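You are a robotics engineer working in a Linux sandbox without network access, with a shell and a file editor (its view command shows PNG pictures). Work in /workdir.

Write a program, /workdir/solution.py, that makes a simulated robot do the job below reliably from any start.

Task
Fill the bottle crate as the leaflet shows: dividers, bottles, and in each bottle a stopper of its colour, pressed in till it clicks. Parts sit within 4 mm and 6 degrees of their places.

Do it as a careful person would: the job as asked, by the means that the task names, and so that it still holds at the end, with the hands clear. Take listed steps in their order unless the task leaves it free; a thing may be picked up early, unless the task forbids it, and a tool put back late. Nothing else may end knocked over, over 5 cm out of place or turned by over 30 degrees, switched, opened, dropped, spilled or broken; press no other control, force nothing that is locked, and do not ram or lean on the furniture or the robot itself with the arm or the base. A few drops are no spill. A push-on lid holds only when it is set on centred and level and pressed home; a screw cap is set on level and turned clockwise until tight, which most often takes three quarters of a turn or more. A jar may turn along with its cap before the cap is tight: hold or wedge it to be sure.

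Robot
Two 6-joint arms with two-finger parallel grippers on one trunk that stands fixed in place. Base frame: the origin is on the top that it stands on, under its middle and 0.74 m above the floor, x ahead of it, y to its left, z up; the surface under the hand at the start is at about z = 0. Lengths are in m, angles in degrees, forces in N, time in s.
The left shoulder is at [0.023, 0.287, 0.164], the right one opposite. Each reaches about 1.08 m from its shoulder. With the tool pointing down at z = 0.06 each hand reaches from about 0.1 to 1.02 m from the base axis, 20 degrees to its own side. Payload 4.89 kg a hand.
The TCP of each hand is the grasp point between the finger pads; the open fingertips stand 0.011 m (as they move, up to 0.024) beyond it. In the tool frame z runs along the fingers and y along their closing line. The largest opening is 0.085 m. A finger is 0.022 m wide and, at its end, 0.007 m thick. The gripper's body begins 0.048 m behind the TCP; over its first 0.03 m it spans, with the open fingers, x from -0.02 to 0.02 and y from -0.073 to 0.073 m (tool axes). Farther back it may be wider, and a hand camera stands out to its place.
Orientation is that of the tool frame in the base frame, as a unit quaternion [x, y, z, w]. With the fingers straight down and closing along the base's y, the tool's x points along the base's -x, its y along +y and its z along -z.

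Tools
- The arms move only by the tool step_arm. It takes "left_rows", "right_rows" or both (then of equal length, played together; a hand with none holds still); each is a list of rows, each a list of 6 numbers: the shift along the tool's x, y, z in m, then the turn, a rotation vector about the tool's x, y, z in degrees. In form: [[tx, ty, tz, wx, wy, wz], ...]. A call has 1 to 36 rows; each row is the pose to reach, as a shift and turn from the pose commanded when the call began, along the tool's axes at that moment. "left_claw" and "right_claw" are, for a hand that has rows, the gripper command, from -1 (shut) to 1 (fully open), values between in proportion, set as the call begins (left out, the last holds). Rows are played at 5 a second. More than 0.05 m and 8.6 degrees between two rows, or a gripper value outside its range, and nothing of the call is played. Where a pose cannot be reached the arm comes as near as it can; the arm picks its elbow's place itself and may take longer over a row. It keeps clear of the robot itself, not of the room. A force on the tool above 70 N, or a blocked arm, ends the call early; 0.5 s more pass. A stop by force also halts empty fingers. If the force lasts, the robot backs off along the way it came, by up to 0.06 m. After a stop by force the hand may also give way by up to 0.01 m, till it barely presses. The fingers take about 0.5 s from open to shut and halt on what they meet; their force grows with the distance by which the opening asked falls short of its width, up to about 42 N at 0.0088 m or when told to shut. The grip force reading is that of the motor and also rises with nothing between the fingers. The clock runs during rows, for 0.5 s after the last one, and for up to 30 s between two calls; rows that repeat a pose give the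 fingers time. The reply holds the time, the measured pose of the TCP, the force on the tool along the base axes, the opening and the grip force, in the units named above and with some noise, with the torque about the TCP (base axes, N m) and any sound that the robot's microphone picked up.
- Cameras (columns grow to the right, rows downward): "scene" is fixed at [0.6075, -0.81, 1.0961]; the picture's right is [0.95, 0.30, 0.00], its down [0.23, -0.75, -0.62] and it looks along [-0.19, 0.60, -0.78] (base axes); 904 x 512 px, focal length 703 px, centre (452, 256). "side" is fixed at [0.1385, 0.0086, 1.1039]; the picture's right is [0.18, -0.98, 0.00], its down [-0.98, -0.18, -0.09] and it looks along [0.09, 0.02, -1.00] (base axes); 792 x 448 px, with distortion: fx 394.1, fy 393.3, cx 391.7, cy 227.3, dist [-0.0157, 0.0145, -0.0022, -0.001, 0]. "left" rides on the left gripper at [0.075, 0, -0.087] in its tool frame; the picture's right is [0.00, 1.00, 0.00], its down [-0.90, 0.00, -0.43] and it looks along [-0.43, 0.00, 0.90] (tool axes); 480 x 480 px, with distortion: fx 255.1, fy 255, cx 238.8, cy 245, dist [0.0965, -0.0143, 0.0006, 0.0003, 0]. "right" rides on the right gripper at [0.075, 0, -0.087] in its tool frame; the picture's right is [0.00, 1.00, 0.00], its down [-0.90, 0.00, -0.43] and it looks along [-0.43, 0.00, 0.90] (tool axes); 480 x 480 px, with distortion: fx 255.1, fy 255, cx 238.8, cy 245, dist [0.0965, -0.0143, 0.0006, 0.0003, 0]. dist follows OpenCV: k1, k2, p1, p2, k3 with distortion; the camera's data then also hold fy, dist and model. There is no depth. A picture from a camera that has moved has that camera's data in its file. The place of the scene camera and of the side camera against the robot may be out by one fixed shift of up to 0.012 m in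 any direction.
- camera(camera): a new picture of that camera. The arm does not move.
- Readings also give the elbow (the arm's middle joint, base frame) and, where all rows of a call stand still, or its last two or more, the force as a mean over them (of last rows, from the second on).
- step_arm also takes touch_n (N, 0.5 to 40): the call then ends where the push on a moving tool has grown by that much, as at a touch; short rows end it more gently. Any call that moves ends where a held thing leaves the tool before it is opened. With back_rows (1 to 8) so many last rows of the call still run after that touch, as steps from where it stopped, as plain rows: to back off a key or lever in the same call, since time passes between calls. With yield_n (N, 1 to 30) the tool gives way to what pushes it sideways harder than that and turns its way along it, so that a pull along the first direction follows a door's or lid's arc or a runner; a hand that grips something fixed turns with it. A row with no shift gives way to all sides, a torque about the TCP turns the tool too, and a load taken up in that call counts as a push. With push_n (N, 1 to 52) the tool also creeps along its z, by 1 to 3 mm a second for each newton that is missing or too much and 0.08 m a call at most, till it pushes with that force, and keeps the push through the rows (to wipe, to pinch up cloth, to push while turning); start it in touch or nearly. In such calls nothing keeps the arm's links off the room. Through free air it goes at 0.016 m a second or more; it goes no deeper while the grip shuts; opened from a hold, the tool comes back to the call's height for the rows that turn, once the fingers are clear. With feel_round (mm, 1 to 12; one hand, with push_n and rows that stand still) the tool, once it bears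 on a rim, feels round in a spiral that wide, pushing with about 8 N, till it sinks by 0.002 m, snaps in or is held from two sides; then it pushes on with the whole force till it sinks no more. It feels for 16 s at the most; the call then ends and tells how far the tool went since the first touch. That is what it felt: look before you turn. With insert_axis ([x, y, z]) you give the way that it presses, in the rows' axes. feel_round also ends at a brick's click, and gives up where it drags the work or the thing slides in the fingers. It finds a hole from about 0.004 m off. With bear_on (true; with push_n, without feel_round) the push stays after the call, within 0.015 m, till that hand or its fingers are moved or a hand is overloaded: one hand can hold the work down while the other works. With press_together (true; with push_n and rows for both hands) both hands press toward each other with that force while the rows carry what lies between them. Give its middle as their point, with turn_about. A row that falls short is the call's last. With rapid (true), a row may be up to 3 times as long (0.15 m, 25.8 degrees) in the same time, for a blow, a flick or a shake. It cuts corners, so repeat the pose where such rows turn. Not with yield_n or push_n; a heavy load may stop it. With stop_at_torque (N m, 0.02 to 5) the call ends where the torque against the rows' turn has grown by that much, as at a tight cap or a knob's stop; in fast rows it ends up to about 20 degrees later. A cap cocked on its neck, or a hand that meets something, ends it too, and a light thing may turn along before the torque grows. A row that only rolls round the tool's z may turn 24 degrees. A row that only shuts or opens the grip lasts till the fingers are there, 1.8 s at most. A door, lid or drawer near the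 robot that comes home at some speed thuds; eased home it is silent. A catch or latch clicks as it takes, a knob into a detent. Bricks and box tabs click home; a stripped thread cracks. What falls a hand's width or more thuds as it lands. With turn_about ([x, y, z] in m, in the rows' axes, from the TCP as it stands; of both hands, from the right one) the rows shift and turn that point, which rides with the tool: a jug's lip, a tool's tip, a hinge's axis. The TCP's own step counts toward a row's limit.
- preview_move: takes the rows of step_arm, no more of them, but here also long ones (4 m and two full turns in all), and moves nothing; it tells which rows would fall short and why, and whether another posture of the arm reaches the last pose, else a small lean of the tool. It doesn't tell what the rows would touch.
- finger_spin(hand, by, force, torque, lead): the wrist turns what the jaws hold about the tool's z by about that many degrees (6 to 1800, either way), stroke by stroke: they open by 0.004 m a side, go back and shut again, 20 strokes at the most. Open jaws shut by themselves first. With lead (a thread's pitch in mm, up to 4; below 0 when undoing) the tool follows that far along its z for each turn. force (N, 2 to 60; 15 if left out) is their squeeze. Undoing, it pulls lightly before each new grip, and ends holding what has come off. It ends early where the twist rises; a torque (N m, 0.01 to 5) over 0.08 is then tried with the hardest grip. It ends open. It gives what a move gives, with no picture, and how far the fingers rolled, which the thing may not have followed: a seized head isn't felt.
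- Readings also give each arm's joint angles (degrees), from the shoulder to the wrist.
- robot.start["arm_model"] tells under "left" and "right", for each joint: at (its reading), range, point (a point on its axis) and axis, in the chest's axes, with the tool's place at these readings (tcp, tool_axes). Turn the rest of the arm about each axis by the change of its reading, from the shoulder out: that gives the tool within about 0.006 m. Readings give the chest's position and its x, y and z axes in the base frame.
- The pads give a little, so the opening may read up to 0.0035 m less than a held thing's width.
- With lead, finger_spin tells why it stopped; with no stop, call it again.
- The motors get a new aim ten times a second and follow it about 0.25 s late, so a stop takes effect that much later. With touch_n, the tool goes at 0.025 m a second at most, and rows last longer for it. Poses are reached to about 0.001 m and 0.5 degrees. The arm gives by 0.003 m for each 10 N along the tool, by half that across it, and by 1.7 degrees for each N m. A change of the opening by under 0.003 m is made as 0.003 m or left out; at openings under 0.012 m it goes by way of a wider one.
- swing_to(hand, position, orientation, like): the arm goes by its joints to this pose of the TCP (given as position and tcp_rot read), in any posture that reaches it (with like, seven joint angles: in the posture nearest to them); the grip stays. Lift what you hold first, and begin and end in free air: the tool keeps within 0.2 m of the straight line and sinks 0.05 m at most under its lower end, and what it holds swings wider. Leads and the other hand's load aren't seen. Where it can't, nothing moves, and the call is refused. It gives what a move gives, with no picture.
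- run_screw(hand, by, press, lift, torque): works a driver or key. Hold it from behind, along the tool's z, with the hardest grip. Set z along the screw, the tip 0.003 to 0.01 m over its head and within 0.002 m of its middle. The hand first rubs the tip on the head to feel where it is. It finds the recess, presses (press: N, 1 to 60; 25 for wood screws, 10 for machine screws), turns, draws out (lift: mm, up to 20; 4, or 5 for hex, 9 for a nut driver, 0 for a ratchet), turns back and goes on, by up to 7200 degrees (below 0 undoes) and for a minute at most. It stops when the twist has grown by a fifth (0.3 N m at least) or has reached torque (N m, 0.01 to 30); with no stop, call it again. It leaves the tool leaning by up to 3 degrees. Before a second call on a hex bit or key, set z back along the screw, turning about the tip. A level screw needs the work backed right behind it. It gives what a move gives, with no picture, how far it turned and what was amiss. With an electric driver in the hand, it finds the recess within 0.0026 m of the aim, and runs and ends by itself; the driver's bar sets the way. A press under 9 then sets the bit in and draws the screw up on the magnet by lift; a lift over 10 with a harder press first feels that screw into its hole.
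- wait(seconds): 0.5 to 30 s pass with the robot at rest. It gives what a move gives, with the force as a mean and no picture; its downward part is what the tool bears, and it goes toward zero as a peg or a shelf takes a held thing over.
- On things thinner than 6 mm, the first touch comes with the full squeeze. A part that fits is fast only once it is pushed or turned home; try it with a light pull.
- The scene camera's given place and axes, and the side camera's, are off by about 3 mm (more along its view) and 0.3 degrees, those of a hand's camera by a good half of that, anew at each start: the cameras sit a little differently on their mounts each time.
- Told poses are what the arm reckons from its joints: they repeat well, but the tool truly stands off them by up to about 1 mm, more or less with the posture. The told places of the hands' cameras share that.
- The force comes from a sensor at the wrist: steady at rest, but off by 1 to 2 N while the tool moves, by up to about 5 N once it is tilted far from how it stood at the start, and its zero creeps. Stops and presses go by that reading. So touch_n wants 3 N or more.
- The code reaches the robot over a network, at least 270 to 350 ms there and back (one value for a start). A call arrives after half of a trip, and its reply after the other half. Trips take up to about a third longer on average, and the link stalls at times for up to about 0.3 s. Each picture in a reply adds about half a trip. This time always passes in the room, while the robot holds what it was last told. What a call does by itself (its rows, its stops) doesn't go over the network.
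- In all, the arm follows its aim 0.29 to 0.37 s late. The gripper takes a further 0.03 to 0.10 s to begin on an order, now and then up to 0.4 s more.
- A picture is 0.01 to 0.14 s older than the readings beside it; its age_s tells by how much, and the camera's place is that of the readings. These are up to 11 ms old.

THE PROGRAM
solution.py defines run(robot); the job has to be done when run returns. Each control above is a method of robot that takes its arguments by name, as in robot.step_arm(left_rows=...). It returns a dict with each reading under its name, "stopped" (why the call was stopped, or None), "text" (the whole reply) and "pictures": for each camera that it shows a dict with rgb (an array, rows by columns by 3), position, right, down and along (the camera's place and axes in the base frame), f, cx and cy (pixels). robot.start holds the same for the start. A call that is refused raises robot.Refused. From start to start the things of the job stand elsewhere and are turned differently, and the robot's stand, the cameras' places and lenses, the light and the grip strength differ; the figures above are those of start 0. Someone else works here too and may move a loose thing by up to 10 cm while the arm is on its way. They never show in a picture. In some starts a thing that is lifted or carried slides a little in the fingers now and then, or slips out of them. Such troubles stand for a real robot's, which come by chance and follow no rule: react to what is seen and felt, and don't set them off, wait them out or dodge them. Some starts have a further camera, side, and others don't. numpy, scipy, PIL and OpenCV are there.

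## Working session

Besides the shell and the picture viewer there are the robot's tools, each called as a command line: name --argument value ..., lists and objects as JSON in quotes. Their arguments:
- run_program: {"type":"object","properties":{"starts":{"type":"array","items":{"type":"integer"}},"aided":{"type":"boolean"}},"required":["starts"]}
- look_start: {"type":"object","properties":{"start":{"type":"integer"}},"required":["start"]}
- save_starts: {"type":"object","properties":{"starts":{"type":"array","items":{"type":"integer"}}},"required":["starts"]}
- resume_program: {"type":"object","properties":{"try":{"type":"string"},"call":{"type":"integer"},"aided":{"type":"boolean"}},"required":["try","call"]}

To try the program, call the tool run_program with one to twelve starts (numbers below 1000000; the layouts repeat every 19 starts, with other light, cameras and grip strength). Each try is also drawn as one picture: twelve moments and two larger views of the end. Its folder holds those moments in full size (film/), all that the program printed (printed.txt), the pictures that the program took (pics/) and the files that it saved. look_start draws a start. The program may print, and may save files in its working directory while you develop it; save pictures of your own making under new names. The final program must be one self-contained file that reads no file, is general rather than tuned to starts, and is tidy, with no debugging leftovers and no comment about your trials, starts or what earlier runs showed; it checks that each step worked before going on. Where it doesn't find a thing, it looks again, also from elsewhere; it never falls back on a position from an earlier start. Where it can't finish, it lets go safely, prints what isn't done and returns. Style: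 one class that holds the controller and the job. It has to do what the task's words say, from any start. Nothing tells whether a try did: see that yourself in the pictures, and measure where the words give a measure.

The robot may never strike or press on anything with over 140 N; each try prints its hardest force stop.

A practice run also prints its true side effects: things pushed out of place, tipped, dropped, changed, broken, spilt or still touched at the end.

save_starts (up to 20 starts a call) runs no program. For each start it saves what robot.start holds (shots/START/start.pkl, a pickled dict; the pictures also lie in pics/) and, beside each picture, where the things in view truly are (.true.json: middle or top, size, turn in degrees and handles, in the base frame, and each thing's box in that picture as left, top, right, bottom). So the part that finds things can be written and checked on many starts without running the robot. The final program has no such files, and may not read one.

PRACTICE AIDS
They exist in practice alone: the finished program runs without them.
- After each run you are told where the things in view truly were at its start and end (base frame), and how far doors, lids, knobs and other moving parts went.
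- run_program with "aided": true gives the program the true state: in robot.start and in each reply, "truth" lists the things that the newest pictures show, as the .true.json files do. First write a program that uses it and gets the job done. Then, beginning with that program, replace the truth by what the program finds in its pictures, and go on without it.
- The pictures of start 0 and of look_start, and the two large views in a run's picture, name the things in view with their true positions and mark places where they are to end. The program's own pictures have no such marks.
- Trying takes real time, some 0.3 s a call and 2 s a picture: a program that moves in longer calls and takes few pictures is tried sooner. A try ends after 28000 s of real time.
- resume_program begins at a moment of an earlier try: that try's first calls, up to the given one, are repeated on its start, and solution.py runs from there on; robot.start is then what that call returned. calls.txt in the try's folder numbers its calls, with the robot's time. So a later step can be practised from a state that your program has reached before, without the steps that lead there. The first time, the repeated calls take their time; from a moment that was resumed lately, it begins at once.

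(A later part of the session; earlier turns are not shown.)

```bash
cd /workdir && cat src/20_view.py src/25_colour.py src/30_find.py
```

```text
    # ------------------------------------------------------------------ cameras

    @classmethod
    def lens_pose(cls, picture):
        frame = cls.pose(picture["position"])
        axes = np.array([picture["right"], picture["down"], picture["along"]]).T
        frame[:3, :3] = Rotation.from_matrix(axes).as_matrix()
        return frame

    @staticmethod
    def rays_of(optics):
        """For each pixel its line of sight, in the camera's frame."""
        height, width = optics["rgb"].shape[:2]
        pixels = np.float64(np.dstack(np.meshgrid(range(width), range(height)))).reshape(-1, 1, 2)
        matrix = np.array([[optics["f"], 0, optics["cx"]],
                           [0, optics.get("fy", optics["f"]), optics["cy"]], [0, 0, 1]])
        flat = cv2.undistortPoints(pixels, matrix, np.array(optics.get("dist", np.zeros(5))))
        return np.dstack([flat.reshape(height, width, 2), np.ones((height, width))])

    def view_from(self, hand, joints, tool):
        """What a hand's camera covers from a posture; free marks the pixels clear of the robot."""
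        optics = self.robot.start["pictures"][hand]
        view = SimpleNamespace(hand=hand, tool=tool, lens=tool @ self.mount[hand], optics=optics)
        second = self.other(hand)
        links = self.arm_spheres(hand, joints, 0)[0][0, :-4]
        far = self.arm_spheres(second, self.joints(second), self.opening(second))
        mast = [(*self.apply(frame, np.multiply(half, (x, 0, z))), radius + half[1])
                for frame, half, radius in self.fixed_solids()[:3]
                for x in np.linspace(-1, 1, int(half[0] / 0.02) + 1)
                for z in np.linspace(-1, 1, int(half[2] / 0.015) + 1)]
        spheres = np.r_[links, far[0][0], far[1][0, :4], mast, [(*f, 0.085) for f in self.foot.values()]]
        turns = np.linspace(0, 2 * np.pi, 10, endpoint=False)[:, None, None]
        sight = spheres[:, :3] - view.lens[:3, 3]
        first = self.unit(np.cross(sight, view.lens[:3, 0]))
        rims = spheres[:, :3] + 1.15 * spheres[:, 3:] * (
            np.cos(turns) * first + np.sin(turns) * self.unit(np.cross(sight, first)))
        ahead = sight @ view.lens[:3, 2] > 0.3 * np.linalg.norm(sight, axis=1)
        shapes = list(rims.transpose(1, 0, 2)[ahead])
        shapes += [self.apply(tool, shape) for shape in self.gripper_shapes(self.opening(hand))]
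        view.free = ~self.paint(view, shapes)
        return view

    @classmethod
    def gripper_shapes(cls, opening):
        """The gripper as its own camera sees it: convex pieces in the tool frame."""
        tip, half = cls.fingertip(opening), opening / 2
        shapes = [list(itertools.product((-0.02, 0.03), (-0.045, 0.045), (-0.075, -0.066))),
                  list(itertools.product((-0.015, 0.015), (-0.03, 0.03), (-0.066, -0.052)))]
        for s in (-1, 1):
            pieces = ((0.012, [(half - 0.0008, tip - 0.001), (half + 0.009, tip - 0.001),
                               (half + 0.016, tip - 0.04), (half - 0.0008, tip - 0.04)]),
                      (0.021, [(half - 0.001, tip - 0.042), (half + 0.011, tip - 0.038),
                               (half + 0.016, tip - 0.046), (0.024, -0.062), (0.005, -0.062)]),
                      (0.015, [(half + 0.008, tip - 0.038), (half + 0.031, tip - 0.039),
                               (0.08, -0.07), (0.024, -0.07)]))
            shapes += [[(x, s * y, z) for x in (-depth, depth) for y, z in outline]
                       for depth, outline in pieces]
        return shapes

    @staticmethod
    def unit(vectors):
        return vectors / np.maximum(np.linalg.norm(vectors, axis=-1, keepdims=True), 1e-12)

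    @staticmethod
    def project(view, points):
        """Column and row of points in a view."""
        optics = view.optics
        local = (np.asarray(points, float) - view.lens[:3, 3]) @ view.lens[:3, :3]
        depth = np.maximum(local[..., 2], 0.002)
        x, y = local[..., 0] / depth, local[..., 1] / depth
        k1, k2, p1, p2, k3 = optics.get("dist", np.zeros(5))
        r2 = np.minimum(x * x + y * y, 2.5)
        gain = 1 + r2 * (k1 + r2 * (k2 + r2 * k3))
        xy = np.clip(x * y, -2.5, 2.5)
        u = x * gain + 2 * p1 * xy + p2 * (r2 + 2 * np.minimum(x * x, 2.5))
        v = y * gain + 2 * p2 * xy + p1 * (r2 + 2 * np.minimum(y * y, 2.5))
        return np.stack([optics["f"] * u + optics["cx"],
                         optics.get("fy", optics["f"]) * v + optics["cy"]], axis=-1)

    @staticmethod
    def fill(canvas, pixels, value):
        corners = np.int32(np.round(np.clip(pixels, -3000, 3000) * 16))
        cv2.fillConvexPoly(canvas, cv2.convexHull(corners), value, shift=4)

    def paint(self, view, shapes):
        """The pixels that convex shapes, each given by its corners, cover."""
        canvas = np.zeros(view.optics["rgb"].shape[:2], np.uint8)
        for shape in shapes:
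            if np.max((shape - view.lens[:3, 3]) @ view.lens[:3, 2]) > 0:
                self.fill(canvas, self.project(view, shape), 1)
        return canvas.astype(bool)

    @staticmethod
    def sample(image, pixels):
        """Values of an image at a grid of pixels; zero outside of it."""
        return cv2.remap(np.float32(image), np.float32(np.clip(pixels, -9, 9999)), None, cv2.INTER_LINEAR)

    # ------------------------------------------------------------------ colours

    def classify(self, view):
        """Gives a view its maps, from 0 to 1, of the materials; the table's top is the reference."""
        def above(values, low, high):
            return np.clip((values - low) / (high - low), 0, 1)

        smooth = cv2.GaussianBlur(np.float32(view.rgb), (0, 0), 0.9) + 5
        red, green, blue = np.log(smooth).transpose(2, 0, 1)
        hue, depth, light = 2 * green - red - blue, (red - blue) / 2, np.log(smooth.sum(axis=2))
        tones = self.table_tones[view.hand]
        tone = np.median(tones, axis=0) if tones else self.TABLE_TONE
        for width in (0.07, 0.05, 0.05) if tones else (0.13, 0.1, 0.07, 0.05):
            table = view.free & (np.abs(hue - tone[0]) < width) & (np.abs(depth - tone[1]) < 1.5 * width)
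            if table.mean() < 0.03:
                light -= np.median(light) - 0.5
                break
            tone = np.median(hue[table]), np.median(depth[table])
        else:
            tones.append(tone)
            light -= np.median(light[table])
        tone = np.median(tones, axis=0) if tones else tone
        hue, depth = hue - tone[0], depth - tone[1]
        brown = above(hue, 0.14, 0.07)
        view.maps = {
            "table": (brown * above(hue, -0.16, -0.1) * above(depth, -0.22, -0.16)
                      * above(depth, 0.14, 0.09) * above(light, 0.95, 0.7)),
            "divider": brown * above(hue, -0.24, -0.14) * above(depth, 0.09, 0.14),
            "wood": (1 - brown) * above(hue, 0.55, 0.42) * above(depth, -0.15, -0.09),
            "paper": above(hue, -0.02, 0.04) * above(hue, 0.3, 0.22) * above(depth, -0.11, -0.18),
            "cream": (1 - brown) * above(hue, 0.4, 0.3) * above(depth, 0.0, -0.08) * above(light, 0, 0.3),
            "red": above(hue, -0.16, -0.3),
            "green": above(hue, 0.4, 0.55)}
        glare = above(smooth[..., :2].min(axis=2), 215, 240)
        view.maps["cream"] = np.maximum(view.maps["cream"], glare)
        view.maps["milk"] = np.minimum(view.maps["cream"] + view.maps["wood"], 1)

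    # ------------------------------------------------------------------ shapes

    @staticmethod
    def lathe(rings, count=40):
        turns = np.linspace(0, 2 * np.pi, count, endpoint=False)
        return np.array([(r * np.cos(t), r * np.sin(t), z) for r, z in rings for t in turns])

    @staticmethod
    def box(size, left=-0.5, right=0.5, low=0):
        return size * np.array(list(itertools.product((left, right), (-0.5, 0.5), (low, 1))))

    @classmethod
    @functools.cache
    def pieces_of(cls, kind, colour):
        """A thing as convex pieces, each (corners, material); the first one is the main one."""
        if kind == "bottle":
            return [(cls.lathe(cls.BOTTLE_BODY, 16), "milk" if colour == "cream" else colour),
                    (cls.lathe(cls.BOTTLE_NECK, 16), "paper")]
        if kind == "stopper":
            return [(cls.lathe(cls.STOPPER_HEAD, 16), colour), (cls.lathe(cls.STOPPER_SHANK, 16), "wood")]
        if kind == "divider":
            return [(cls.box(cls.DIVIDER, *part), "divider")
                    for part in ((-0.5, 0.5, 0.5), (-0.5, -0.03), (0.03, 0.5))]
        if kind == "leaflet":
            shares = np.linspace(0, 1, 5)
            return [(cls.LEAFLET * [(x - 0.5, y - 0.5, z) for x in shares for y in shares
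                                    for z in (0, y)], "paper")]
        return [(cls.box(getattr(cls, kind.upper())), "wood")]

    def shapes_of(self, things):
        return [self.apply(thing.pose, corners) for thing in things
                for corners, _ in self.pieces_of(thing.kind, thing.colour)]

    def middle_of(self, thing):
        return self.shapes_of([thing])[0].mean(axis=0)

    def bottom_of(self, thing):
        return np.concatenate(self.shapes_of([thing]))[:, 2].min()

    def resting_poses(self, kind, ground=0.0):
        """The ways in which a thing rests by itself on a level top, the usual one first."""
        if kind == "stopper":
            rests = (0, 0), (0.015, 90), (0.03, 180), (0.0065, self.STOPPER_LYING_TILT)
            return [self.pose((0, 0, ground + height), 0, tilt) for height, tilt in rests]
        if kind == "divider":
            on_end = self.pose((-self.DIVIDER[2] / 2, 0, ground + self.DIVIDER[0] / 2), 0, 90)
            flat = self.pose((0, 0, ground + 0.003), 0, 90) @ self.pose(yaw=90)
            return [self.pose((0, 0, self.RACK_FLOOR)), flat, on_end]
        lying = self.pose((0, 0, ground + 0.025), 0, 90)
        return [self.pose((0, 0, ground)), lying][:1 + (kind == "bottle")]

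    def ground_under(self, points):
        """The height of the level top that lies under each point: the table's or a wooden thing's."""
        heights = np.zeros(np.shape(points)[:-1])
        for thing in self.known("block") + self.known("rack") + self.known("crate"):
            size = getattr(self, thing.kind.upper())
            own = self.apply(np.linalg.inv(thing.pose), points)
            heights = np.where(np.all(np.abs(own[..., :2]) < size[:2] / 2, axis=-1), size[2], heights)
        return heights

    # ------------------------------------------------------------------ finding things by their outlines

    def clues(self, view, thing):
        """What a view says for each of a thing's materials, pixel by pixel, from -1 to 1.

        Pixels that the robot or another known thing accounts for say nothing. For a thing that lies
        askew they say a little against it, as it may just as well be in front.
        """
        others = [t for t in self.things if t is not thing
                  and (t.kind != "stopper" or thing.kind == "stopper" or t.packed or t in self.loads())]
        covered = np.uint8(self.paint(view, self.shapes_of(others)))
        covered = view.free & cv2.dilate(covered, np.ones((3, 3))).astype(bool)
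        open_view = view.free & view.over_table & ~covered
        votes = []
        for _, material in self.pieces_of(thing.kind, thing.colour):
            alike = [t for t in others if t.kind == "leaflet" or any(
                {m, material} <= self.PALE or m == material
                for _, m in self.pieces_of(t.kind, t.colour))]
            claimed = cv2.dilate(np.uint8(self.paint(view, self.shapes_of(alike))), np.ones((5, 5)))
            own = view.maps[material] * (view.free & (claimed == 0))
            own *= view.over_table | (material not in self.PALE)
            against = view.maps["table"] * open_view + 0.25 * thing.askew * covered * (1 - view.maps[material])
            votes.append(np.float32(own - against))
        return SimpleNamespace(view=view, votes=votes, covered=covered,
                               known=open_view | (np.abs(votes[0]) > 0.5 - 0.3 * thing.askew))

    def outlines(self, view, thing, poses):
        """For each pose: a window of the picture, the piece seen at each of its pixels, the whole area."""
        pieces = [corners @ poses[:, :3, :3].transpose(0, 2, 1) + poses[:, None, :3, 3]
                  for corners, _ in self.pieces_of(thing.kind, thing.colour)]
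        orders = np.argsort([-np.linalg.norm(p.mean(axis=1) - view.lens[:3, 3], axis=1) for p in pieces], axis=0)
        pixels = [self.project(view, piece) for piece in pieces]
        size = view.free.shape[::-1]
        lows = np.clip(np.min([p.min(axis=1) for p in pixels], axis=0) - 7, 0, np.subtract(size, 1)).astype(int)
        highs = np.clip(np.max([p.max(axis=1) for p in pixels], axis=0) + 8, 1, size).astype(int)
        for index, (low, high) in enumerate(zip(lows, highs)):
            labels = np.zeros((high - low)[::-1], np.uint8)
            for piece in orders[:, index]:
                self.fill(labels, pixels[piece][index] - low, int(piece) + 1)
            yield (slice(low[1], high[1]), slice(low[0], high[0])), labels

    def support(self, thing, poses, clues):
        """The sum of the votes within a thing's outline, for each pose."""
        return np.sum([[sum(np.einsum("ij,ij->", votes[window], labels == piece)
                            for piece, votes in enumerate(clue.votes, 1))
                        for window, labels in self.outlines(clue.view, thing, poses)]
                       for clue in clues], axis=0)

    def judge(self, thing, clue):
        """How well a thing shows at its pose, and whether that is enough to believe in it."""
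        view, main = clue.view, self.shapes_of([thing])[0]
        window, labels = next(self.outlines(view, thing, thing.pose[None]))
        area = cv2.contourArea(cv2.convexHull(np.float32(np.clip(self.project(view, main), -3000, 3000))))
        known, votes = clue.known[window], clue.votes[0][window]
        seen = min(np.sum(self.paint(view, [main])[window] & known) / (area + 9), 1)
        gap = cv2.distanceTransform(np.uint8(labels == 0), cv2.DIST_L2, 3)
        band = (gap > 2.5) & (gap < 7) & (known | clue.covered[window])
        inside, outside, spill = (np.sum(values[part]) / (np.sum(part) + 1) for values, part in (
            (votes, (labels == 1) & known), (votes - 0.5 * (clue.covered[window] & ~known), band),
            (votes > 0.5, band)))
        least, most = {"leaflet": (0.15, 1), "stopper": (0.8, 0.12)}.get(thing.kind, (0.55, 0.3))
        fits = inside > 0.5 and outside < -0.35 and spill < most
        return SimpleNamespace(
            inside=inside, enough=seen > min(least, 0.4), fits=fits, sure=fits and seen > least,
            quality=seen ** 2 * inside * -outside / np.linalg.norm(main.mean(axis=0) - view.lens[:3, 3]))

    def guesses(self, thing, view, pixel):
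        """For each way in which a thing may rest, random poses in which it would cover a pixel."""
        corners = self.pieces_of(thing.kind, thing.colour)[0][0]
        eye, ray = view.lens[:3, 3], view.lens[:3, :3] @ self.rays[view.hand][pixel[::-1]]
        rests = self.resting_poses(thing.kind)[:None if thing.kind == "stopper" or thing.askew else 1]
        count = 300 if thing.askew else 160 // len(rests)
        for index, rest in enumerate(rests + rests * thing.askew):
            steps = np.zeros((count, 6))
            steps[:, 5] = self.random.uniform(*(-115, -65) if thing.kind == "leaflet" else (-180, 180), count)
            poses = self.shifted(rest, steps, np.zeros(3))
            if index >= len(rests):
                poses = self.shifted(poses, self.random.normal(size=steps.shape) * (0, 0, 0, 25, 25, 0), np.zeros(3))
                poses[:, 2, 3] = -np.min(poses[:, 2, :3] @ corners.T, axis=1)
            shares = self.random.dirichlet(np.full(len(corners), 3 / len(corners)), count)
            points = np.einsum("nij,nj->ni", poses[:, :3, :3], shares @ corners) + poses[:, :3, 3]
            seen = eye + (points[:, 2:] - eye[2]) / min(ray[2], -0.1) * ray
            if self.has_fallen(thing):
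                rise = self.ground_under(seen) * self.random.integers(2, size=count)
                seen += rise[:, None] / min(ray[2], -0.1) * ray
            poses[:, :3, 3] += seen - points
            poses = poses[np.all((poses[:, :2, 3] > (-0.08, -0.9)) & (poses[:, :2, 3] < 0.9), axis=1)]
            if len(poses):
                yield poses

    @staticmethod
    def shifted(poses, steps, pivot):
        """Poses shifted, and turned about a point of their own frame, by steps in the base's axes."""
        result = np.array(np.broadcast_to(poses, (len(steps), 4, 4)))
        arm = result[:, :3, :3] @ pivot
        result[:, :3, :3] = Rotation.from_rotvec(steps[:, 3:], degrees=True).as_matrix() @ result[:, :3, :3]
        result[:, :3, 3] += steps[:, :3] + arm - result[:, :3, :3] @ pivot
        return result

    def settle(self, thing, groups, clues, first_round=0):
        """Gives a thing the best pose that random steps lead to from any group of poses.

        Returns its support. The usual, upright way to rest wins a close call.
        """
        size = np.ptp(self.pieces_of(thing.kind, thing.colour)[0][0], axis=0).max()
        spread = np.repeat([min(0.2 * size, 0.03), min(1.2 / size, 30)], 3)
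        spread[2:5] *= thing.askew
        kept, rounds = (4, np.arange(first_round, 6, 0.25)) if thing.askew else (3, range(first_round, 6))
        best = -np.inf
        for pool in groups:
            scores = self.support(thing, pool, clues)
            for step in rounds:
                keep = np.argsort(-scores)[:kept]
                fresh = self.variants(thing, np.resize(pool[keep], (10 * kept, 4, 4)),
                                      spread * 0.55 ** step, clues[0].view.lens[:3, 3])
                pool = np.r_[pool[keep], fresh]
                scores = np.r_[scores[keep], self.support(thing, fresh, clues)]
            score = scores.max() * (1 if thing.askew or self.tilt_of(pool[0]) < 1 else 0.94)
            if score > best:
                best, thing.pose = score, pool[np.argmax(scores)]
        return best

    def variants(self, thing, poses, spread, eye):
        """Poses a random step away. A thing that lies askew also moves along the line of sight and
        is tried the other way round, but stays above the table."""
        corners = np.concatenate([piece for piece, _ in self.pieces_of(thing.kind, thing.colour)])
        centre = (corners.min(axis=0) + corners.max(axis=0)) / 2
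        steps = self.random.normal(size=(len(poses), 6)) * spread
        if not thing.askew:
            return self.shifted(poses, steps, centre)
        steps *= self.random.uniform(size=steps.shape) < 0.6
        sight = self.unit(poses[:, :3, :3] @ centre + poses[:, :3, 3] - eye)
        steps[:, :3] = steps[:, :3] * (0.6, 0.6, 0) + sight * steps[:, 2:3] * 2
        steps[::15] = np.c_[np.zeros_like(sight), 180 * poses[:, :3, 1]][::15]
        poses = self.shifted(poses, steps, centre)
        lowest = np.min(poses[:, 2, :3] @ corners.T, axis=1) + poses[:, 2, 3]
        poses[:, :3, 3] -= sight * np.minimum(lowest, 0)[:, None] / np.minimum(sight[:, 2:], -0.3)
        return poses

    def discover(self, view, kinds):
        """Adds the things of these kinds, all of one material, that no known thing accounts for."""
        tried = np.zeros(view.free.shape, np.uint8)
        for _ in range(8):
            samples = [self.new_thing(kind, colour) for kind, colour in kinds]
            for sample in samples:
                sample.askew = sample.kind != "stopper" and self.has_fallen(sample)
            clues = [self.clues(view, sample) for sample in samples]
            patches = cv2.morphologyEx(np.uint8(clues[0].votes[0] > 0.5), cv2.MORPH_CLOSE, np.ones((3, 3)))
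            beside_ground = cv2.dilate(np.uint8((view.maps["table"] > 0.8) | clues[0].covered), np.ones((25, 25)))
            depth = cv2.distanceTransform(patches, cv2.DIST_L2, 3) * (tried == 0) * beside_ground
            pixel = cv2.minMaxLoc(depth)[3]
            if depth.max() < {"divider": 1.8, "leaflet": 9}.get(kinds[0][0], 4.5):
                return
            cv2.circle(tried, pixel, int(4 * depth.max()) + 12, 1, -1)
            found = []
            for sample, clue in zip(samples, clues):
                score = self.settle(sample, self.guesses(sample, view, pixel), [clue])
                if sample.pose is not None:
                    verdict = self.judge(sample, clue)
                    sample.quality, sample.clues = verdict.quality, [(verdict.quality, clue)]
                    if verdict.sure and self.has_edges(view, sample):
                        found.append((score, sample))
            if found:
                self.admit(max(found, key=lambda entry: entry[0])[1])

    def has_edges(self, view, thing):
        """Wood and paper may pass for a cream bottle by their colour, but not by their edges."""
        if (thing.kind, thing.colour) != ("bottle", "cream") or thing.askew:
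            return True
        return self.fit(view, thing, thing.pose, np.array([0.003, 0.003, 0, 0, 0, 0])) > 0.58

    def overlap(self, first, second):
        """Whether two things claim the same spot."""
        small, large = sorted((first, second), key=lambda thing: self.KINDS.index(thing.kind))
        middle = self.middle_of(small)
        if first.askew or second.askew:
            return small.kind == large.kind and np.linalg.norm(middle - self.middle_of(large)) < 0.035
        on_top = self.bottom_of(small) > self.shapes_of([large])[0][:, 2].max() - 0.004
        if on_top or (small.kind, large.kind) == ("divider", "rack"):
            return False
        footprint = cv2.convexHull(np.float32(self.shapes_of([large])[0][:, :2] * 1000))
        depth = cv2.pointPolygonTest(footprint, tuple(middle[:2] * 1000), True) / 1000
        return depth > (-0.012 if small.kind == large.kind else 0)

    def admit(self, thing, doubted=False):
        """Puts a thing on the map if it is on the table and no other has a better claim to its spot.

        The larger thing wins, as a part of it may look like a smaller one, unless it is in doubt.
        """
        low, high = self.table_edges
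        rivals = [other for other in self.things if other not in self.loads() and self.overlap(thing, other)]
        beaten = any(self.KINDS.index(other.kind) >= self.KINDS.index(thing.kind)
                     or doubted and other.quality > thing.quality for other in rivals)
        if (np.all((thing.pose[:2, 3] > low) & (thing.pose[:2, 3] < high)) and not beaten
                and self.gap_to(self.shapes_of([thing])[0], self.fixed_solids()).min() > 0):
            self.things = [other for other in self.things if other not in rivals] + [thing]

    def recheck(self, view, thing):
        """Holds a known thing against a view. Returns False if the view casts doubt on it.

        Its pose is made to suit its best views. If it is plainly not at its place, it is forgotten.
        """
        clue = self.clues(view, thing)
        old = self.judge(thing, clue)
        best = sorted(thing.clues, key=lambda entry: -entry[0])[:3]
        if not old.enough or old.fits and (thing.measured or len(best) == 3 and old.quality < best[2][0]):
            return True
        before = thing.pose
        for views in ([(0, clue), *best], [(0, clue)]):
            groups = [before[None]]
            if thing.askew and len(views) > 1:
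                pixel = np.clip(self.project(best[0][1].view, self.middle_of(thing)), 0, len(view.free) - 1)
                groups += self.guesses(thing, best[0][1].view, tuple(np.int32(pixel)))
            self.settle(thing, groups, [c for _, c in views], 1 - thing.askew)
            new = self.judge(thing, clue)
            if new.fits and (len(views) > 1 or new.sure and old.inside < 0.5):
                thing.clues = [(new.quality if c is clue else q, c) for q, c in views]
                thing.quality, thing.measured = max(q for q, _ in thing.clues), False
                return True
        thing.pose = before
        if old.inside < -0.3 and not new.fits:
            self.forget(thing)
        return new.fits or thing not in self.things

    def study(self, view):
        """Brings the map up to date. A thing in doubt stays only if nothing better takes its place."""
        self.classify(view)
        self.chart(view)
        doubted = [thing for thing in list(self.things)
                   if thing not in self.loads() and not thing.packed and not self.recheck(view, thing)]
        crate_found = any(crate not in doubted for crate in self.known("crate"))
        contents = [thing for thing in self.things if thing.packed and not crate_found]
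        self.things = [thing for thing in self.things if thing not in doubted + contents]
        wooden = [(kind, None) for kind in ("crate", "block", "rack")]
        groups = [[("bottle", "red")], [("bottle", "green")], [("divider", None)],
                  wooden + [("bottle", "cream")], [("leaflet", None)], [("bottle", "cream")]]
        for kinds in groups:
            self.discover(view, kinds)
        for thing in doubted:
            if thing.kind != "stopper":
                self.admit(thing, doubted=thing.kind != "leaflet")
        self.things += contents
        self.follow_crate()
        for colour in self.COLUMNS:
            self.discover(view, [("stopper", colour)])
        for thing in doubted:
            if thing.kind == "stopper":
                self.admit(thing, doubted=True)
```

```bash
cd /workdir && cat src/35_fit.py src/40_survey.py src/90_run.py src/dev_common.py src/dev_real_only.py src/dev_drop_tail.py src/dev_dropdiv_tail.py
```

```text
    # ------------------------------------------------------------------ measuring things by their edges

    @classmethod
    @functools.cache
    def edges_of(cls, kind):
        """Convex pieces whose outlines show as edges: the solid ones, and flat ones that face up."""
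        if kind == "bottle":
            rings = cls.BOTTLE_NECK[-1:], cls.BOTTLE_MOUTH, cls.BOTTLE_BODY[-1:]
            return ([cls.lathe(cls.BOTTLE_BODY), cls.lathe(cls.BOTTLE_NECK[1:])],
                    [cls.lathe(ring) for ring in rings])
        if kind == "stopper":
            return ([cls.lathe(cls.STOPPER_HEAD), cls.lathe(cls.STOPPER_SHANK)],
                    [cls.lathe(cls.STOPPER_HEAD[-1:])])
        if kind == "pads":
            return [], [np.array([(-z, side * y, 0.011) for y in cls.PAD_Y for z in cls.PAD_Z])
                        for side in (-1, 1)]
        size = getattr(cls, kind.upper())
        tops = [size, size - (2 * cls.CRATE_WALL, 2 * cls.CRATE_WALL, 0)]
        return [cls.box(size)], [cls.box(top, low=1) for top in tops[:1 + (kind == "crate")]]

    def edge_points(self, view, thing):
        """Points on the edges of a thing that the view shows, and the picture's normal at each."""
        eye = view.lens[:3, 3]
        solids, flats = ([self.apply(thing.pose, piece) for piece in pieces]
                         for pieces in self.edges_of(thing.kind))
        solids.sort(key=lambda piece: np.linalg.norm(piece.mean(axis=0) - eye))
        flats = [piece for piece in flats if self.unit(eye - piece[0]) @ thing.pose[:3, 2] > 0.15]
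        points, normals = [], []
        for index, piece in enumerate(flats + solids):
            local = (piece - eye) @ view.lens[:3, :3]
            flat = np.float32(local[:, :2] / np.maximum(local[:, 2:], 0.002))
            hull = cv2.convexHull(flat * 100, returnPoints=False).ravel()
            loop = piece[np.r_[hull, hull[0]]]
            way = np.r_[0, np.cumsum(np.linalg.norm(np.diff(loop, axis=0), axis=1))]
            marks = np.arange(0, way[-1], np.linalg.norm(piece.mean(axis=0) - eye) / 160)
            here, before, after = (np.transpose([np.interp(marks + step, way, axis, period=way[-1])
                                                 for axis in loop.T]) for step in (0, -0.0008, 0.0008))
            pixels = self.project(view, here)
            first = self.unit(pixels - self.project(view, before))
            second = self.unit(self.project(view, after) - pixels)
            hidden = ~view.free
            if index >= len(flats):
                hidden = hidden | self.paint(view, flats[:1] + solids[:index - len(flats)])
            clear = cv2.erode(np.uint8(~hidden), np.ones((5, 5)), borderValue=0)
            shown = (self.sample(clear, pixels[None])[0] > 0.99) & (np.sum(first * second, 1) > 0.9)
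            points.append(here[shown])
            normals.append(self.unit(first + second)[shown] @ [[0, -1], [1, 0]])
        points, normals = np.concatenate(points), np.concatenate(normals)
        sight = eye - points
        shares = np.linspace(0, 0.8, 40)[:, None, None]
        shown = self.room_at(points + shares * sight, [thing]).min(axis=0) > 0.001
        return points[shown], normals[shown]

    def edge_strength(self, view, pixels, normals, offsets):
        """How fast the colour changes across each edge point, at each offset along its normal."""
        grid = pixels[:, None] + offsets[:, None] * normals[:, None]
        along = normals[:, None, ::-1] * (1, -1)
        image = cv2.GaussianBlur(np.float32(view.rgb), (0, 0), 0.7)
        colours = np.mean([self.sample(image, grid + step * along) for step in (-1, 0, 1)], axis=0)
        change = np.gradient(colours, offsets, axis=1)
        change -= 0.6 * change.mean(axis=2, keepdims=True)
        return np.linalg.norm(change, axis=2) / (10 + np.sqrt(colours.mean(axis=(1, 2))))[:, None]

    def fit(self, view, thing, frame, spread):
        """Moves a thing until its edges lie on those in a view. Returns the share that do.

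        spread: how far it may be off, as shifts along and turns about the axes of frame.
        """
        def pose_at(steps):
            return self.displaced(frame, steps * spread) @ relative

        relative, steps, share = np.linalg.solve(frame, thing.pose), np.zeros(6), 0
        offsets = np.arange(-20, 20.1, 0.25)
        for search in (True, False, False):
            points, normals = self.edge_points(view, thing)
            if len(points) < 20:
                return 0
            pixels, own = self.project(view, points), self.apply(np.linalg.inv(thing.pose), points)
            slopes = np.transpose([np.sum((self.project(view, self.apply(pose_at(steps + nudge), own))
                                           - pixels) * normals, axis=1) for nudge in np.eye(6) / 50]) * 50
            weights = np.sum(slopes * np.linalg.solve(slopes.T @ slopes + np.eye(6), slopes.T).T, axis=1)
            weights = np.sqrt(weights / weights.mean())
            strength = self.edge_strength(view, pixels, normals, offsets)
            change = self.best_change(strength, offsets, slopes, weights) if search else np.zeros(6)
            for width in (1.2, 0.8, 0.8) if search else (0.8, 0.6, 0.6):
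                gaps, firmness = self.nearest_edges(strength, offsets, slopes @ change)
                trust = weights * firmness / (1 + (gaps / width) ** 2) ** 2 / self.EDGE_NOISE ** 2
                change += np.linalg.solve(slopes.T * trust @ slopes + np.eye(6),
                                          slopes.T @ (trust * gaps) - steps - change)
            steps += change
            thing.pose = pose_at(steps)
            share = np.average(firmness * np.exp(-gaps ** 2 / 2), weights=weights)
        view.debug = pixels + normals * (slopes @ change)[:, None], normals, gaps, firmness, own
        return share

    @staticmethod
    def nearest_edges(strength, offsets, expected):
        """For each point the way to the nearest clear edge, and from 0 to 1 how clear that is."""
        left, middle, right = strength[:, :-2], strength[:, 1:-1], strength[:, 2:]
        apart = offsets[1:-1] - expected[:, None]
        firmness = middle ** 2 / (middle ** 2 + 0.12 ** 2) * ((middle > left) & (middle >= right))
        pick = np.arange(len(expected)), np.argmax(firmness * np.exp(-apart ** 2 / 4), axis=1)
        fine = (right - left)[pick] / np.maximum((4 * middle - 2 * left - 2 * right)[pick], 1e-6)
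        return apart[pick] + np.clip(fine, -0.5, 0.5) * (offsets[1] - offsets[0]), firmness[pick]

    def best_change(self, strength, offsets, slopes, weights):
        """The change of pose, in spreads, that puts the most points on edges: a narrowing search."""
        sharp = strength - ndimage.uniform_filter1d(strength, 33, axis=1) / 2
        worth = sharp / (np.abs(sharp) + 0.2) * weights[:, None] / len(weights)
        best = np.zeros((1, 6))
        for blur, scatter in zip((6, 5, 4, 3, 2, 2, 1), 0.62 ** np.arange(7)):
            smooth = ndimage.gaussian_filter1d(worth, blur, axis=1)
            tries = np.resize(best, (1500, 6))
            fresh = self.random.normal(size=tries.shape) * scatter
            tries = np.r_[best, tries + fresh * (self.random.uniform(size=tries.shape) < 0.7)]
            columns = np.int32(np.clip((tries @ slopes.T - offsets[0]) * 4 + 0.5, 0, len(offsets) - 1))
            scores = smooth[np.arange(len(smooth)), columns].sum(axis=1) - 0.004 * np.sum(tries ** 2, 1)
            best = tries[np.argsort(-scores)[:25]]
        return best[0]

    def calibrate(self, view):
        """Finds how a camera truly sits on its hand, from the pads of the open fingers."""
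        placed = view.tool @ self.pose(pitch=90)
        pads = SimpleNamespace(kind="pads", pose=placed)
        bare = SimpleNamespace(**{**vars(view), "free": np.ones_like(view.free)})
        share = self.fit(bare, pads, view.tool, (0.003, 0.002, 0.003, 0, 0, 0.2))
        if share > self.mount_trust[view.hand]:
            self.mount_trust[view.hand] = share
            lens = placed @ np.linalg.solve(pads.pose, view.lens)
            self.mount[view.hand] = np.linalg.solve(view.tool, lens)
            vars(view).update(vars(self.view_from(view.hand, self.joints(view.hand), view.tool)))

    def rests_near(self, view, thing):
        """The ways in which a part may rest on a level top with its middle on the same line of sight."""
        eye, middle = view.lens[:3, 3], self.middle_of(thing)
        own = self.apply(np.linalg.inv(thing.pose), middle)
        rests = self.resting_poses(thing.kind, self.ground_under(middle) * (middle[2] > 0.027))
        if thing.kind == "stopper":
            poses = [self.pose(yaw=self.yaw_of(thing.pose) + yaw) @ rest for rest in rests
                     for yaw in (range(0, 360, 30) if 1 < self.tilt_of(rest) < 179 else [0])]
        else:
            turns = self.turns_of(thing.kind, 3)
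            poses = np.concatenate([self.pose(yaw=yaw) @ rest @ turns for rest in rests for yaw in range(0, 360, 2)])
            poses = [poses[np.argmax(np.sum(poses[:, :3, :3] * thing.pose[:3, :3], axis=(1, 2)))]]
        for pose in poses:
            at = self.apply(pose, own)
            pose[:2, 3] += (eye + (middle - eye) * (at[2] - eye[2]) / (middle[2] - eye[2]) - at)[:2]
        return poses

    def measure(self, thing, view):
        """Finds a thing's exact pose in a close view. Returns whether it shows there."""
        if thing not in self.things:
            return False
        before, loose_stopper = thing.pose, thing.kind == "stopper" and not thing.packed
        rise = 0.0015 * (thing.kind == "crate" or thing.packed and thing.kind != "bottle")
        level = np.array([0.004, 0.004, rise, 0, 0, 12 if loose_stopper else 3])
        starts = [(pose, level) for pose in (self.rests_near(view, thing) if loose_stopper or thing.askew
                                             else [before])]
        if thing.askew:
            starts.append((before, np.repeat([0.003, 2.5], 3)))
        shares, poses = [], []
        for start, spread in starts:
            thing.pose = start
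            shares.append(self.fit(view, thing, self.pose(self.middle_of(thing)), spread))
            poses.append(self.raised(thing.pose, start[2, 3] - thing.pose[2, 3]) if spread is level else thing.pose)
        best = 0
        if len(starts) > 1:
            clues = [self.clues(view, thing)] + [clue for _, clue in thing.clues]
            support = self.support(thing, np.array(poses), clues)
            freedom = np.array([spread is not level for _, spread in starts])
            best = np.argmax(shares + 0.6 * support / max(support.max(), 1) - 0.08 * freedom)
        view.share = shares[best]
        thing.measured = shares[best] > 0.48
        thing.pose, thing.misses = (poses[best], 0) if thing.measured else (before, thing.misses)
        self.follow_crate()
        return thing.measured

    def measure_load(self, hand, view):
        """Finds how the held part sits in the fingers: it may have slid down and turned in them.

        The further a guess is from how the part was taken, the better it has to fit.
        """
        load, best = self.held[hand], 0.5
        pivot = self.pose(self.apply(view.tool, (0, 0, 0.012)), self.yaw_of(view.tool))
        across, turn = (0.0008, 2) if load.thing.kind == "stopper" else (0.002, 4)
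        firm, loose = (across, 0.001, 0.0012, 0.4, 0.5, 0.4), (across, 0.001, 0.003, 0.4, turn, 0.4)
        taken = view.tool @ load.grip
        view.shares = []
        for slide, spread, handicap in ((0, firm, 0), (0, loose, 0.04), (0.009, loose, 0.1), (0.018, loose, 0.1)):
            load.thing.pose = self.raised(taken, -slide)
            share = self.fit(view, load.thing, pivot, spread) - handicap
            view.shares += [round(float(share + handicap), 2)]
            if share > best:
                best, load.grip = share, np.linalg.solve(view.tool, load.thing.pose)
        view.share = best
        load.thing.pose = view.tool @ load.grip

    # ------------------------------------------------------------------ looking round

    def new_thing(self, kind, colour):
        return SimpleNamespace(serial=next(self.serial), kind=kind, colour=colour, pose=None,
                               quality=0, clues=[], misses=0, measured=False, askew=False,
                               packed=False, clicked=False)

    def forget(self, thing):
        """Drops a thing from the map; the table round its last place wants a new look."""
        self.things = [other for other in self.things if other is not thing]
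        self.unseen = np.maximum(self.unseen, self.surroundings(thing))

    def surroundings(self, thing):
        distance = np.linalg.norm(self.cells[..., :2] - self.middle_of(thing)[:2], axis=-1)
        return 4 * np.exp(-(distance / 0.15) ** 2)

    @staticmethod
    def vague(thing):
        """One view does not tell the pose of a thing that lies askew."""
        return thing.askew and not thing.measured and len(thing.clues) < 3

    def known(self, kind, colour=None):
        return [thing for thing in self.things
                if thing.kind == kind and colour in (None, thing.colour) and not self.vague(thing)]

    def has_fallen(self, thing):
        """Whether a part of this sort is missing and may have come to rest anyhow."""
        sort = thing.kind, thing.colour
        return sort in self.fallen and len(self.known(*sort)) < 2

    def loads(self):
        return [load.thing for load in self.held.values() if load]

    def follow_crate(self):
        """Keeps the crate's x axis pointing as before; if it has been moved, so have its contents."""
        for crate in sorted(self.known("crate"), key=lambda thing: thing.quality)[-1:]:
            if crate.pose[:3, 0] @ self.crate_frame[:3, 0] < 0:
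                crate.pose = crate.pose @ self.pose(yaw=180)
            change = self.offset(self.crate_frame, crate.pose)
            if np.linalg.norm(change[:2]) + abs(change[5]) / 600 > 0.007:
                for thing in self.things:
                    if thing.packed:
                        thing.pose = crate.pose @ np.linalg.solve(self.crate_frame, thing.pose)
            elif not crate.measured:
                continue
            self.crate_frame = crate.pose

    def coverage(self, view):
        """How well a view shows each cell of the table, from 0 to 1."""
        tall = self.shapes_of(t for t in self.things if t.kind in ("bottle", "crate", "leaflet"))
        shown = self.sample(view.free & ~self.paint(view, tall), self.project(view, self.cells))
        sideways = np.linalg.norm(self.cells[..., :2] - view.lens[:2, 3], axis=-1)
        return shown * np.clip((0.55 - sideways) / 0.25, 0, 1)

    def chart(self, view):
        """Notes where the table's top shows. Walls may stand right behind its far and left edges."""
        pixels = self.project(view, self.cells)
        near = np.linalg.norm(self.cells[..., :2] - view.lens[:2, 3], axis=-1) < 0.55
        shown = self.sample(view.free, pixels) * near
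        self.table_votes += [shown * self.sample(view.maps["table"], pixels), shown]
        top = self.table_votes[0] > 0.6 * self.table_votes[1] + 0.1
        xs, ys = self.cells[top.sum(axis=1) >= 8, 0, 0], self.cells[0, top.sum(axis=0) >= 8, 1]
        if len(xs) and len(ys):
            self.table_edges = np.array([(xs.min(), ys.min()), (xs.max(), ys.max())]) + [[-0.03], [0.03]]
            self.walls = np.maximum(self.walls, self.table_edges[1])
        rays = self.rays[view.hand] @ view.lens[:3, :3].T
        ground = view.lens[:2, 3] - view.lens[2, 3] * rays[..., :2] / np.minimum(rays[..., 2:], -0.01)
        view.over_table = np.all((ground > self.table_edges[0]) & (ground < self.table_edges[1]), axis=2)

    def look(self, hand):
        """Takes a picture and brings the map up to date with it."""
        picture = self.robot.camera(camera=hand)["pictures"][hand]
        tool = self.lens_pose(picture) @ np.linalg.inv(self.told_mount[hand])
        view = self.view_from(hand, self.joints(hand), tool)
        view.rgb = picture["rgb"]
        if self.opening(hand) > self.FULL_OPENING - 0.001 and self.mount_trust[hand] < 0.85:
            self.calibrate(view)
        if self.held[hand]:
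            self.held[hand].thing.pose = tool @ self.held[hand].grip
        self.study(view)
        self.unseen *= 1 - 0.8 * self.coverage(view)
        return view

    def viewpoints(self):
        """Poses high over the table, each with the cells that it would show."""
        options = []
        for hand in self.HANDS:
            if self.held[hand]:
                continue
            poses = np.array([self.tool_pose((x, y, 0.37), yaw, 20) for x in (0.2, 0.33, 0.46, 0.59)
                              for y in np.arange(-0.6, 0.7, 0.15) for yaw in (-70, 0, 70)])
            costs = self.rate(hand, poses[:, None])
            for pose, cost in zip(poses[np.isfinite(costs)], costs[np.isfinite(costs)]):
                shows = self.coverage(self.view_from(hand, self.joints_for(hand, pose)[0], pose))
                options.append(self.option(hand, pose[None], 0, self.FULL_OPENING, effort=cost, shows=shows))
        return options

    def explore(self, found, rest=np.inf):
        """Looks where least has been seen, until found() holds and no view adds more than rest (m^2)."""
        options = []
        for count in range(16):
            if count % 4 == 0:
                options = self.viewpoints()
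            vague = list(filter(self.vague, self.things))
            wanted = (self.unseen + sum(map(self.surroundings, vague))) * (self.room_at(self.cells, vague) > 0)
            wanted *= np.where(np.all(self.cells[..., :2] < self.walls, axis=-1), 1, 0.3)
            for option in options:
                option.cost = -np.sum(wanted * option.shows) * 0.02 ** 2 / (1 + 0.3 * option.effort)
            if found() and -min((o.cost for o in options), default=0) < rest:
                break
            taken = self.go_to_best(options)
            if taken is None:
                break
            options = [option for option in options if option is not taken]
            self.unseen *= 1 - 0.5 * taken.shows
            self.look(taken.hand)
            for thing in vague:
                thing.misses += 1
                if thing.misses > 4 and thing in self.things and self.vague(thing):
                    self.things.remove(thing)
        return found()

    def need(self, kind, colour=None, fits=lambda thing: True):
        """The known things of a kind; the table is searched if there is none."""
        def matches():
            return [t for t in self.known(kind, colour) if fits(t)]

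        if not matches():
            self.unseen = np.maximum(self.unseen, 0.5)
            self.fallen |= {(kind, colour)} & set(self.PARTS)
            if not self.explore(matches):
                raise RuntimeError(f"no {colour + ' ' if colour else ''}{kind} can be seen")
        return matches()

    def survey(self):
        """Maps the table. The shoulders are low enough to knock a bottle over, so they do not swing
        forward until all bottles have been seen."""
        ranges = {hand: self.joint_range[hand].copy() for hand in self.HANDS}
        for hand in self.HANDS:
            pan = self.posture(hand)[0]
            self.joint_range[hand][:, 0] = pan - 4, pan + 4 if pan < -30 else ranges[hand][1, 0]
        try:
            for hand in self.HANDS:
                pan, roll = self.posture(hand)[[0, 5]]
                postures = [(pan, lift, 80 - lift, 60, 90, turn) for lift in (-12, -20) for turn in (0, roll)]
                self.go_to_best([self.option(hand, pose[None], rank)
                                 for rank, pose in enumerate(self.skeleton(hand, postures)[0])])
                self.look(hand)
            self.explore(lambda: len(self.known("bottle")) >= 6)
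        finally:
            self.joint_range = ranges
        self.explore(self.all_found, rest=0.025)
        self.surveyed = True

    def all_found(self):
        return (bool(self.known("crate") and self.known("leaflet"))
                and all(len(self.known(*part)) >= 2 for part in self.PARTS))


def run(robot):
    CrateFiller(robot).run()

import pickle, time, traceback, builtins
LOG=open("log.txt","w")
def print(*a): LOG.write(" ".join(map(str,a))+"\n"); LOG.flush()
def r3(v,n=3): return np.round(np.array(v,float),n).tolist()
class Spy:
    """logs calls, keeps pictures"""
    def __init__(s,robot):
        s.r=robot; s.start=robot.start; s.Refused=robot.Refused; s.shots=[]; s.truth=robot.start.get('truth'); s.c=None; s.n=0; s.state=robot.start
    def step_arm(s,**k):
        r=s.r.step_arm(**k); s.n+=1; s.state=r
        h='left' if 'left_rows' in k else 'right'
        extra=[l for l in r['text'].split('\n') if not re.match(r'(t:|left|right|chest|truth)',l)]
        o={a:b for a,b in k.items() if 'rows' not in a}
        tgt=s.c.displaced(s.c.aim[h],np.array(k[h+'_rows'][-1])); m=s.c.pose(r[h+'_position']); m[:3,:3]=Rotation.from_quat(r[h+'_tcp_rot']).as_matrix()
        print(f"    #{s.n} t{r['t']} {h[0]} n{len(k[h+'_rows'])}",{a:round(b,2) for a,b in o.items()},r[h+'_position'],'e',r3(s.c.offset(tgt,m)*[1e3,1e3,1e3,1,1,1],1),'F',r[h+'_wrist_force'],'T',r[h+'_torque'],'w',r[h+'_gripper_width'],' | '.join(extra).replace(' hand): the force on the tool changed by as much as was asked; the commanded pose now lies on the row',') TOUCH')[:150])
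        return r
    def camera(s,camera):
        r=s.r.camera(camera=camera); s.n+=1; s.truth=r.get('truth'); c=s.c
        p=dict(r['pictures'][camera]); 
        p['rgb']=None
        L=c.held[camera]
        s.shots.append(dict(n=s.n,hand=camera,pic=p,truth=s.truth,tag=getattr(c,'tag',''),caller=[f.name for f in traceback.extract_stack()[-4:-1]],
            state={k:v for k,v in c.state.items() if k not in('pictures','truth','arm_model','text')},
            things=[(t.kind,t.colour,t.pose.copy(),t.serial) for t in c.things],flags={t.serial:(t.askew,t.measured,t.packed) for t in c.things},fallen=set(c.fallen),held=L and (L.thing.serial,L.grip.copy()),mount=c.mount[camera].copy()))
        print(f"    #{s.n} picture {len(s.shots)-1} {camera}")
        return r
    def preview_move(s,**k):
        r=s.r.preview_move(**k); s.n+=1
        if 'short' in r['text']: print('    PREVIEW',r['text'][:20],r['text'][r['text'].find('('):][:150])
        return r
    def __getattr__(s,k): return getattr(s.r,k)
def add(s,kind,colour,P):
    x=s.new_thing(kind,colour); x.pose=P; s.things.append(x); return x
class Logged:
    add=add
    def complete(s,seat):
        s.tag=f"{seat.kind} {seat.colour} {r3(seat.pose[:2,3])}"; print("STEP",s.tag,"cpu %.0f"%time.process_time()); ok=super().complete(seat); print("RESULT",s.tag,ok); return ok
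    def pick(s,o,spots): print('  pick',o.hand,o.part.kind,r3(o.part.pose[:2,3]),'lean %.0f cost %.2f'%(180-s.tilt_of(o.track[-1]),o.cost)); return super().pick(o,spots)
    def insert(s,*a): print('  insert'); return super().insert(*a)
    def put_down(s,*a): print('  put_down'); return super().put_down(*a)
    def advance(s,seat):
        try: return super().advance(seat)
        except (RuntimeError,s.robot.Refused): raise
        except Exception: print('CRASH',traceback.format_exc()); raise
    def drag(s,p): print('  drag',p.kind,r3(p.pose[:3,3])); return super().drag(p)
    def press_home(s,*a): print('  press'); return super().press_home(*a)
def drive(robot,cls):
    spy=Spy(robot); c=cls(spy); spy.c=c
    try: c.run(); print('END t',c.state['t'],'cpu %.0f'%time.process_time())
    except Exception: print('CRASH',traceback.format_exc())
    if getattr(robot,'fake',0)!=1: pickle.dump(dict(shots=spy.shots,start=dict(robot.start)),open('shots.pkl','wb'))
    return c
class Real(Logged,CrateFiller):
    def true_of(s,thing,far=0.04):
        T=s.robot.truth or []
        C=[t for t in T if t['name'].split()[-1]==thing.kind and thing.colour in(None,t['name'].split()[0])]
        d=[s.apply(thing.pose,[0,0,t['size'][2]/2])-t['centre'] for t in C]
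        if not d: return None,None
        i=int(np.argmin([np.linalg.norm(v) for v in d]))
        return (C[i],d[i]) if np.linalg.norm(d[i])<far*(2 if thing.kind=='leaflet' else 1) else (None,None)
    def err(s,thing):
        t,d=s.true_of(thing)
        if t is None: return 'notruth'
        e=f"err {r3(d*1e3,1)} tilt {s.tilt_of(thing.pose):.1f}/{t['tilt']}"
        if thing.kind in('crate','divider'): e+=f" dyaw {(s.yaw_of(thing.pose)-t['yaw']+90)%180-90:.1f}"
        return e
    def study(s,view):
        before=list(s.things); super().study(view)
        nm=lambda x:f"{x.colour or ''} {x.kind}#{x.serial} {r3(x.pose[:2,3])}"
        for x in before:
            if x not in s.things: print('      gone',nm(x),s.err(x))
        for x in s.things:
            if x not in before: print('      new',nm(x),'askew'*x.askew,s.err(x),'GHOST' if s.robot.truth and s.true_of(x)[0] is None else '')
            elif x.askew: print('      askew',nm(x),len(x.clues),s.err(x))
    def measure(s,thing,view):
        b=thing.pose.copy(); view.share=-1; ok=super().measure(thing,view)
        print(f"  measure {thing.kind}#{thing.serial} {ok} share {view.share:.2f} moved {r3((thing.pose-b)[:3,3]*1e3,1)}",s.err(thing)); return ok
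    def measure_load(s,hand,view):
        L=s.held[hand]; b=L.grip.copy(); r=super().measure_load(hand,view)
        print(f"  measure_load {L.thing.kind} {view.shares} change {r3(s.offset(b,L.grip)*[1e3,1e3,1e3,1,1,1],1)}",s.err(L.thing)); return r
    def calibrate(s,view):
        super().calibrate(view); print('  calibrate',view.hand,'%.2f'%s.mount_trust[view.hand],r3(s.offset(s.told_mount[view.hand],s.mount[view.hand])*[1e3,1e3,1e3,1,1,1],1))
CLS=Real
def run(robot): return drive(robot,CLS)
class Drop(Real):
    ODDS=dict(divider=1,bottle=.5,stopper=.5); due=None; armed=False
    def complete(s,seat):
        if not hasattr(s,'rng'): s.rng=np.random.default_rng(int(s.robot.start['pictures']['left']['rgb'].sum()))
        s.armed=s.rng.uniform()<s.ODDS[seat.kind]; ok=super().complete(seat)
        if not ok: s.withdraw()
        return ok or not any(s.held.values())
    def play(s,hand,poses,opening=None,**k):
        if s.held[hand] and s.armed and not k:
            if s.due is None: s.due=int(s.rng.integers(2,14))
            if s.due<len(poses):
                n,s.due,s.armed=s.due,None,False; L=s.held[hand]
                if n: super().play(hand,poses[:n])
                print('DROP',L.thing.kind,r3((s.aim[hand]@L.grip)[:3,3]))
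                super().play(hand,poses[n:n+1],L.hold.width+.008); return super().play(hand,[s.aim[hand]]*3,0)
            s.due-=len(poses)
        return super().play(hand,poses,opening,**k)
CLS=Drop
class Drop(Real):
    due=None; armed=False
    def seats(s): return super().seats()[:2]
    def complete(s,seat):
        if not hasattr(s,'rng'): s.rng=np.random.default_rng(int(s.robot.start['pictures']['left']['rgb'].sum()))
        s.armed=True; return super().complete(seat)
    def play(s,hand,poses,opening=None,**k):
        if s.held[hand] and s.armed and not k:
            if s.due is None: s.due=int(s.rng.integers(4,16))
            if s.due<len(poses):
                n,s.due,s.armed=s.due,None,False; L=s.held[hand]
                if n: super().play(hand,poses[:n])
                print('DROP',L.thing.kind,r3((s.aim[hand]@L.grip)[:3,3]))
                super().play(hand,poses[n:n+1],L.hold.width+.008); return super().play(hand,[s.aim[hand]]*3,0)
            s.due-=len(poses)
        return super().play(hand,poses,opening,**k)
CLS=Drop
```

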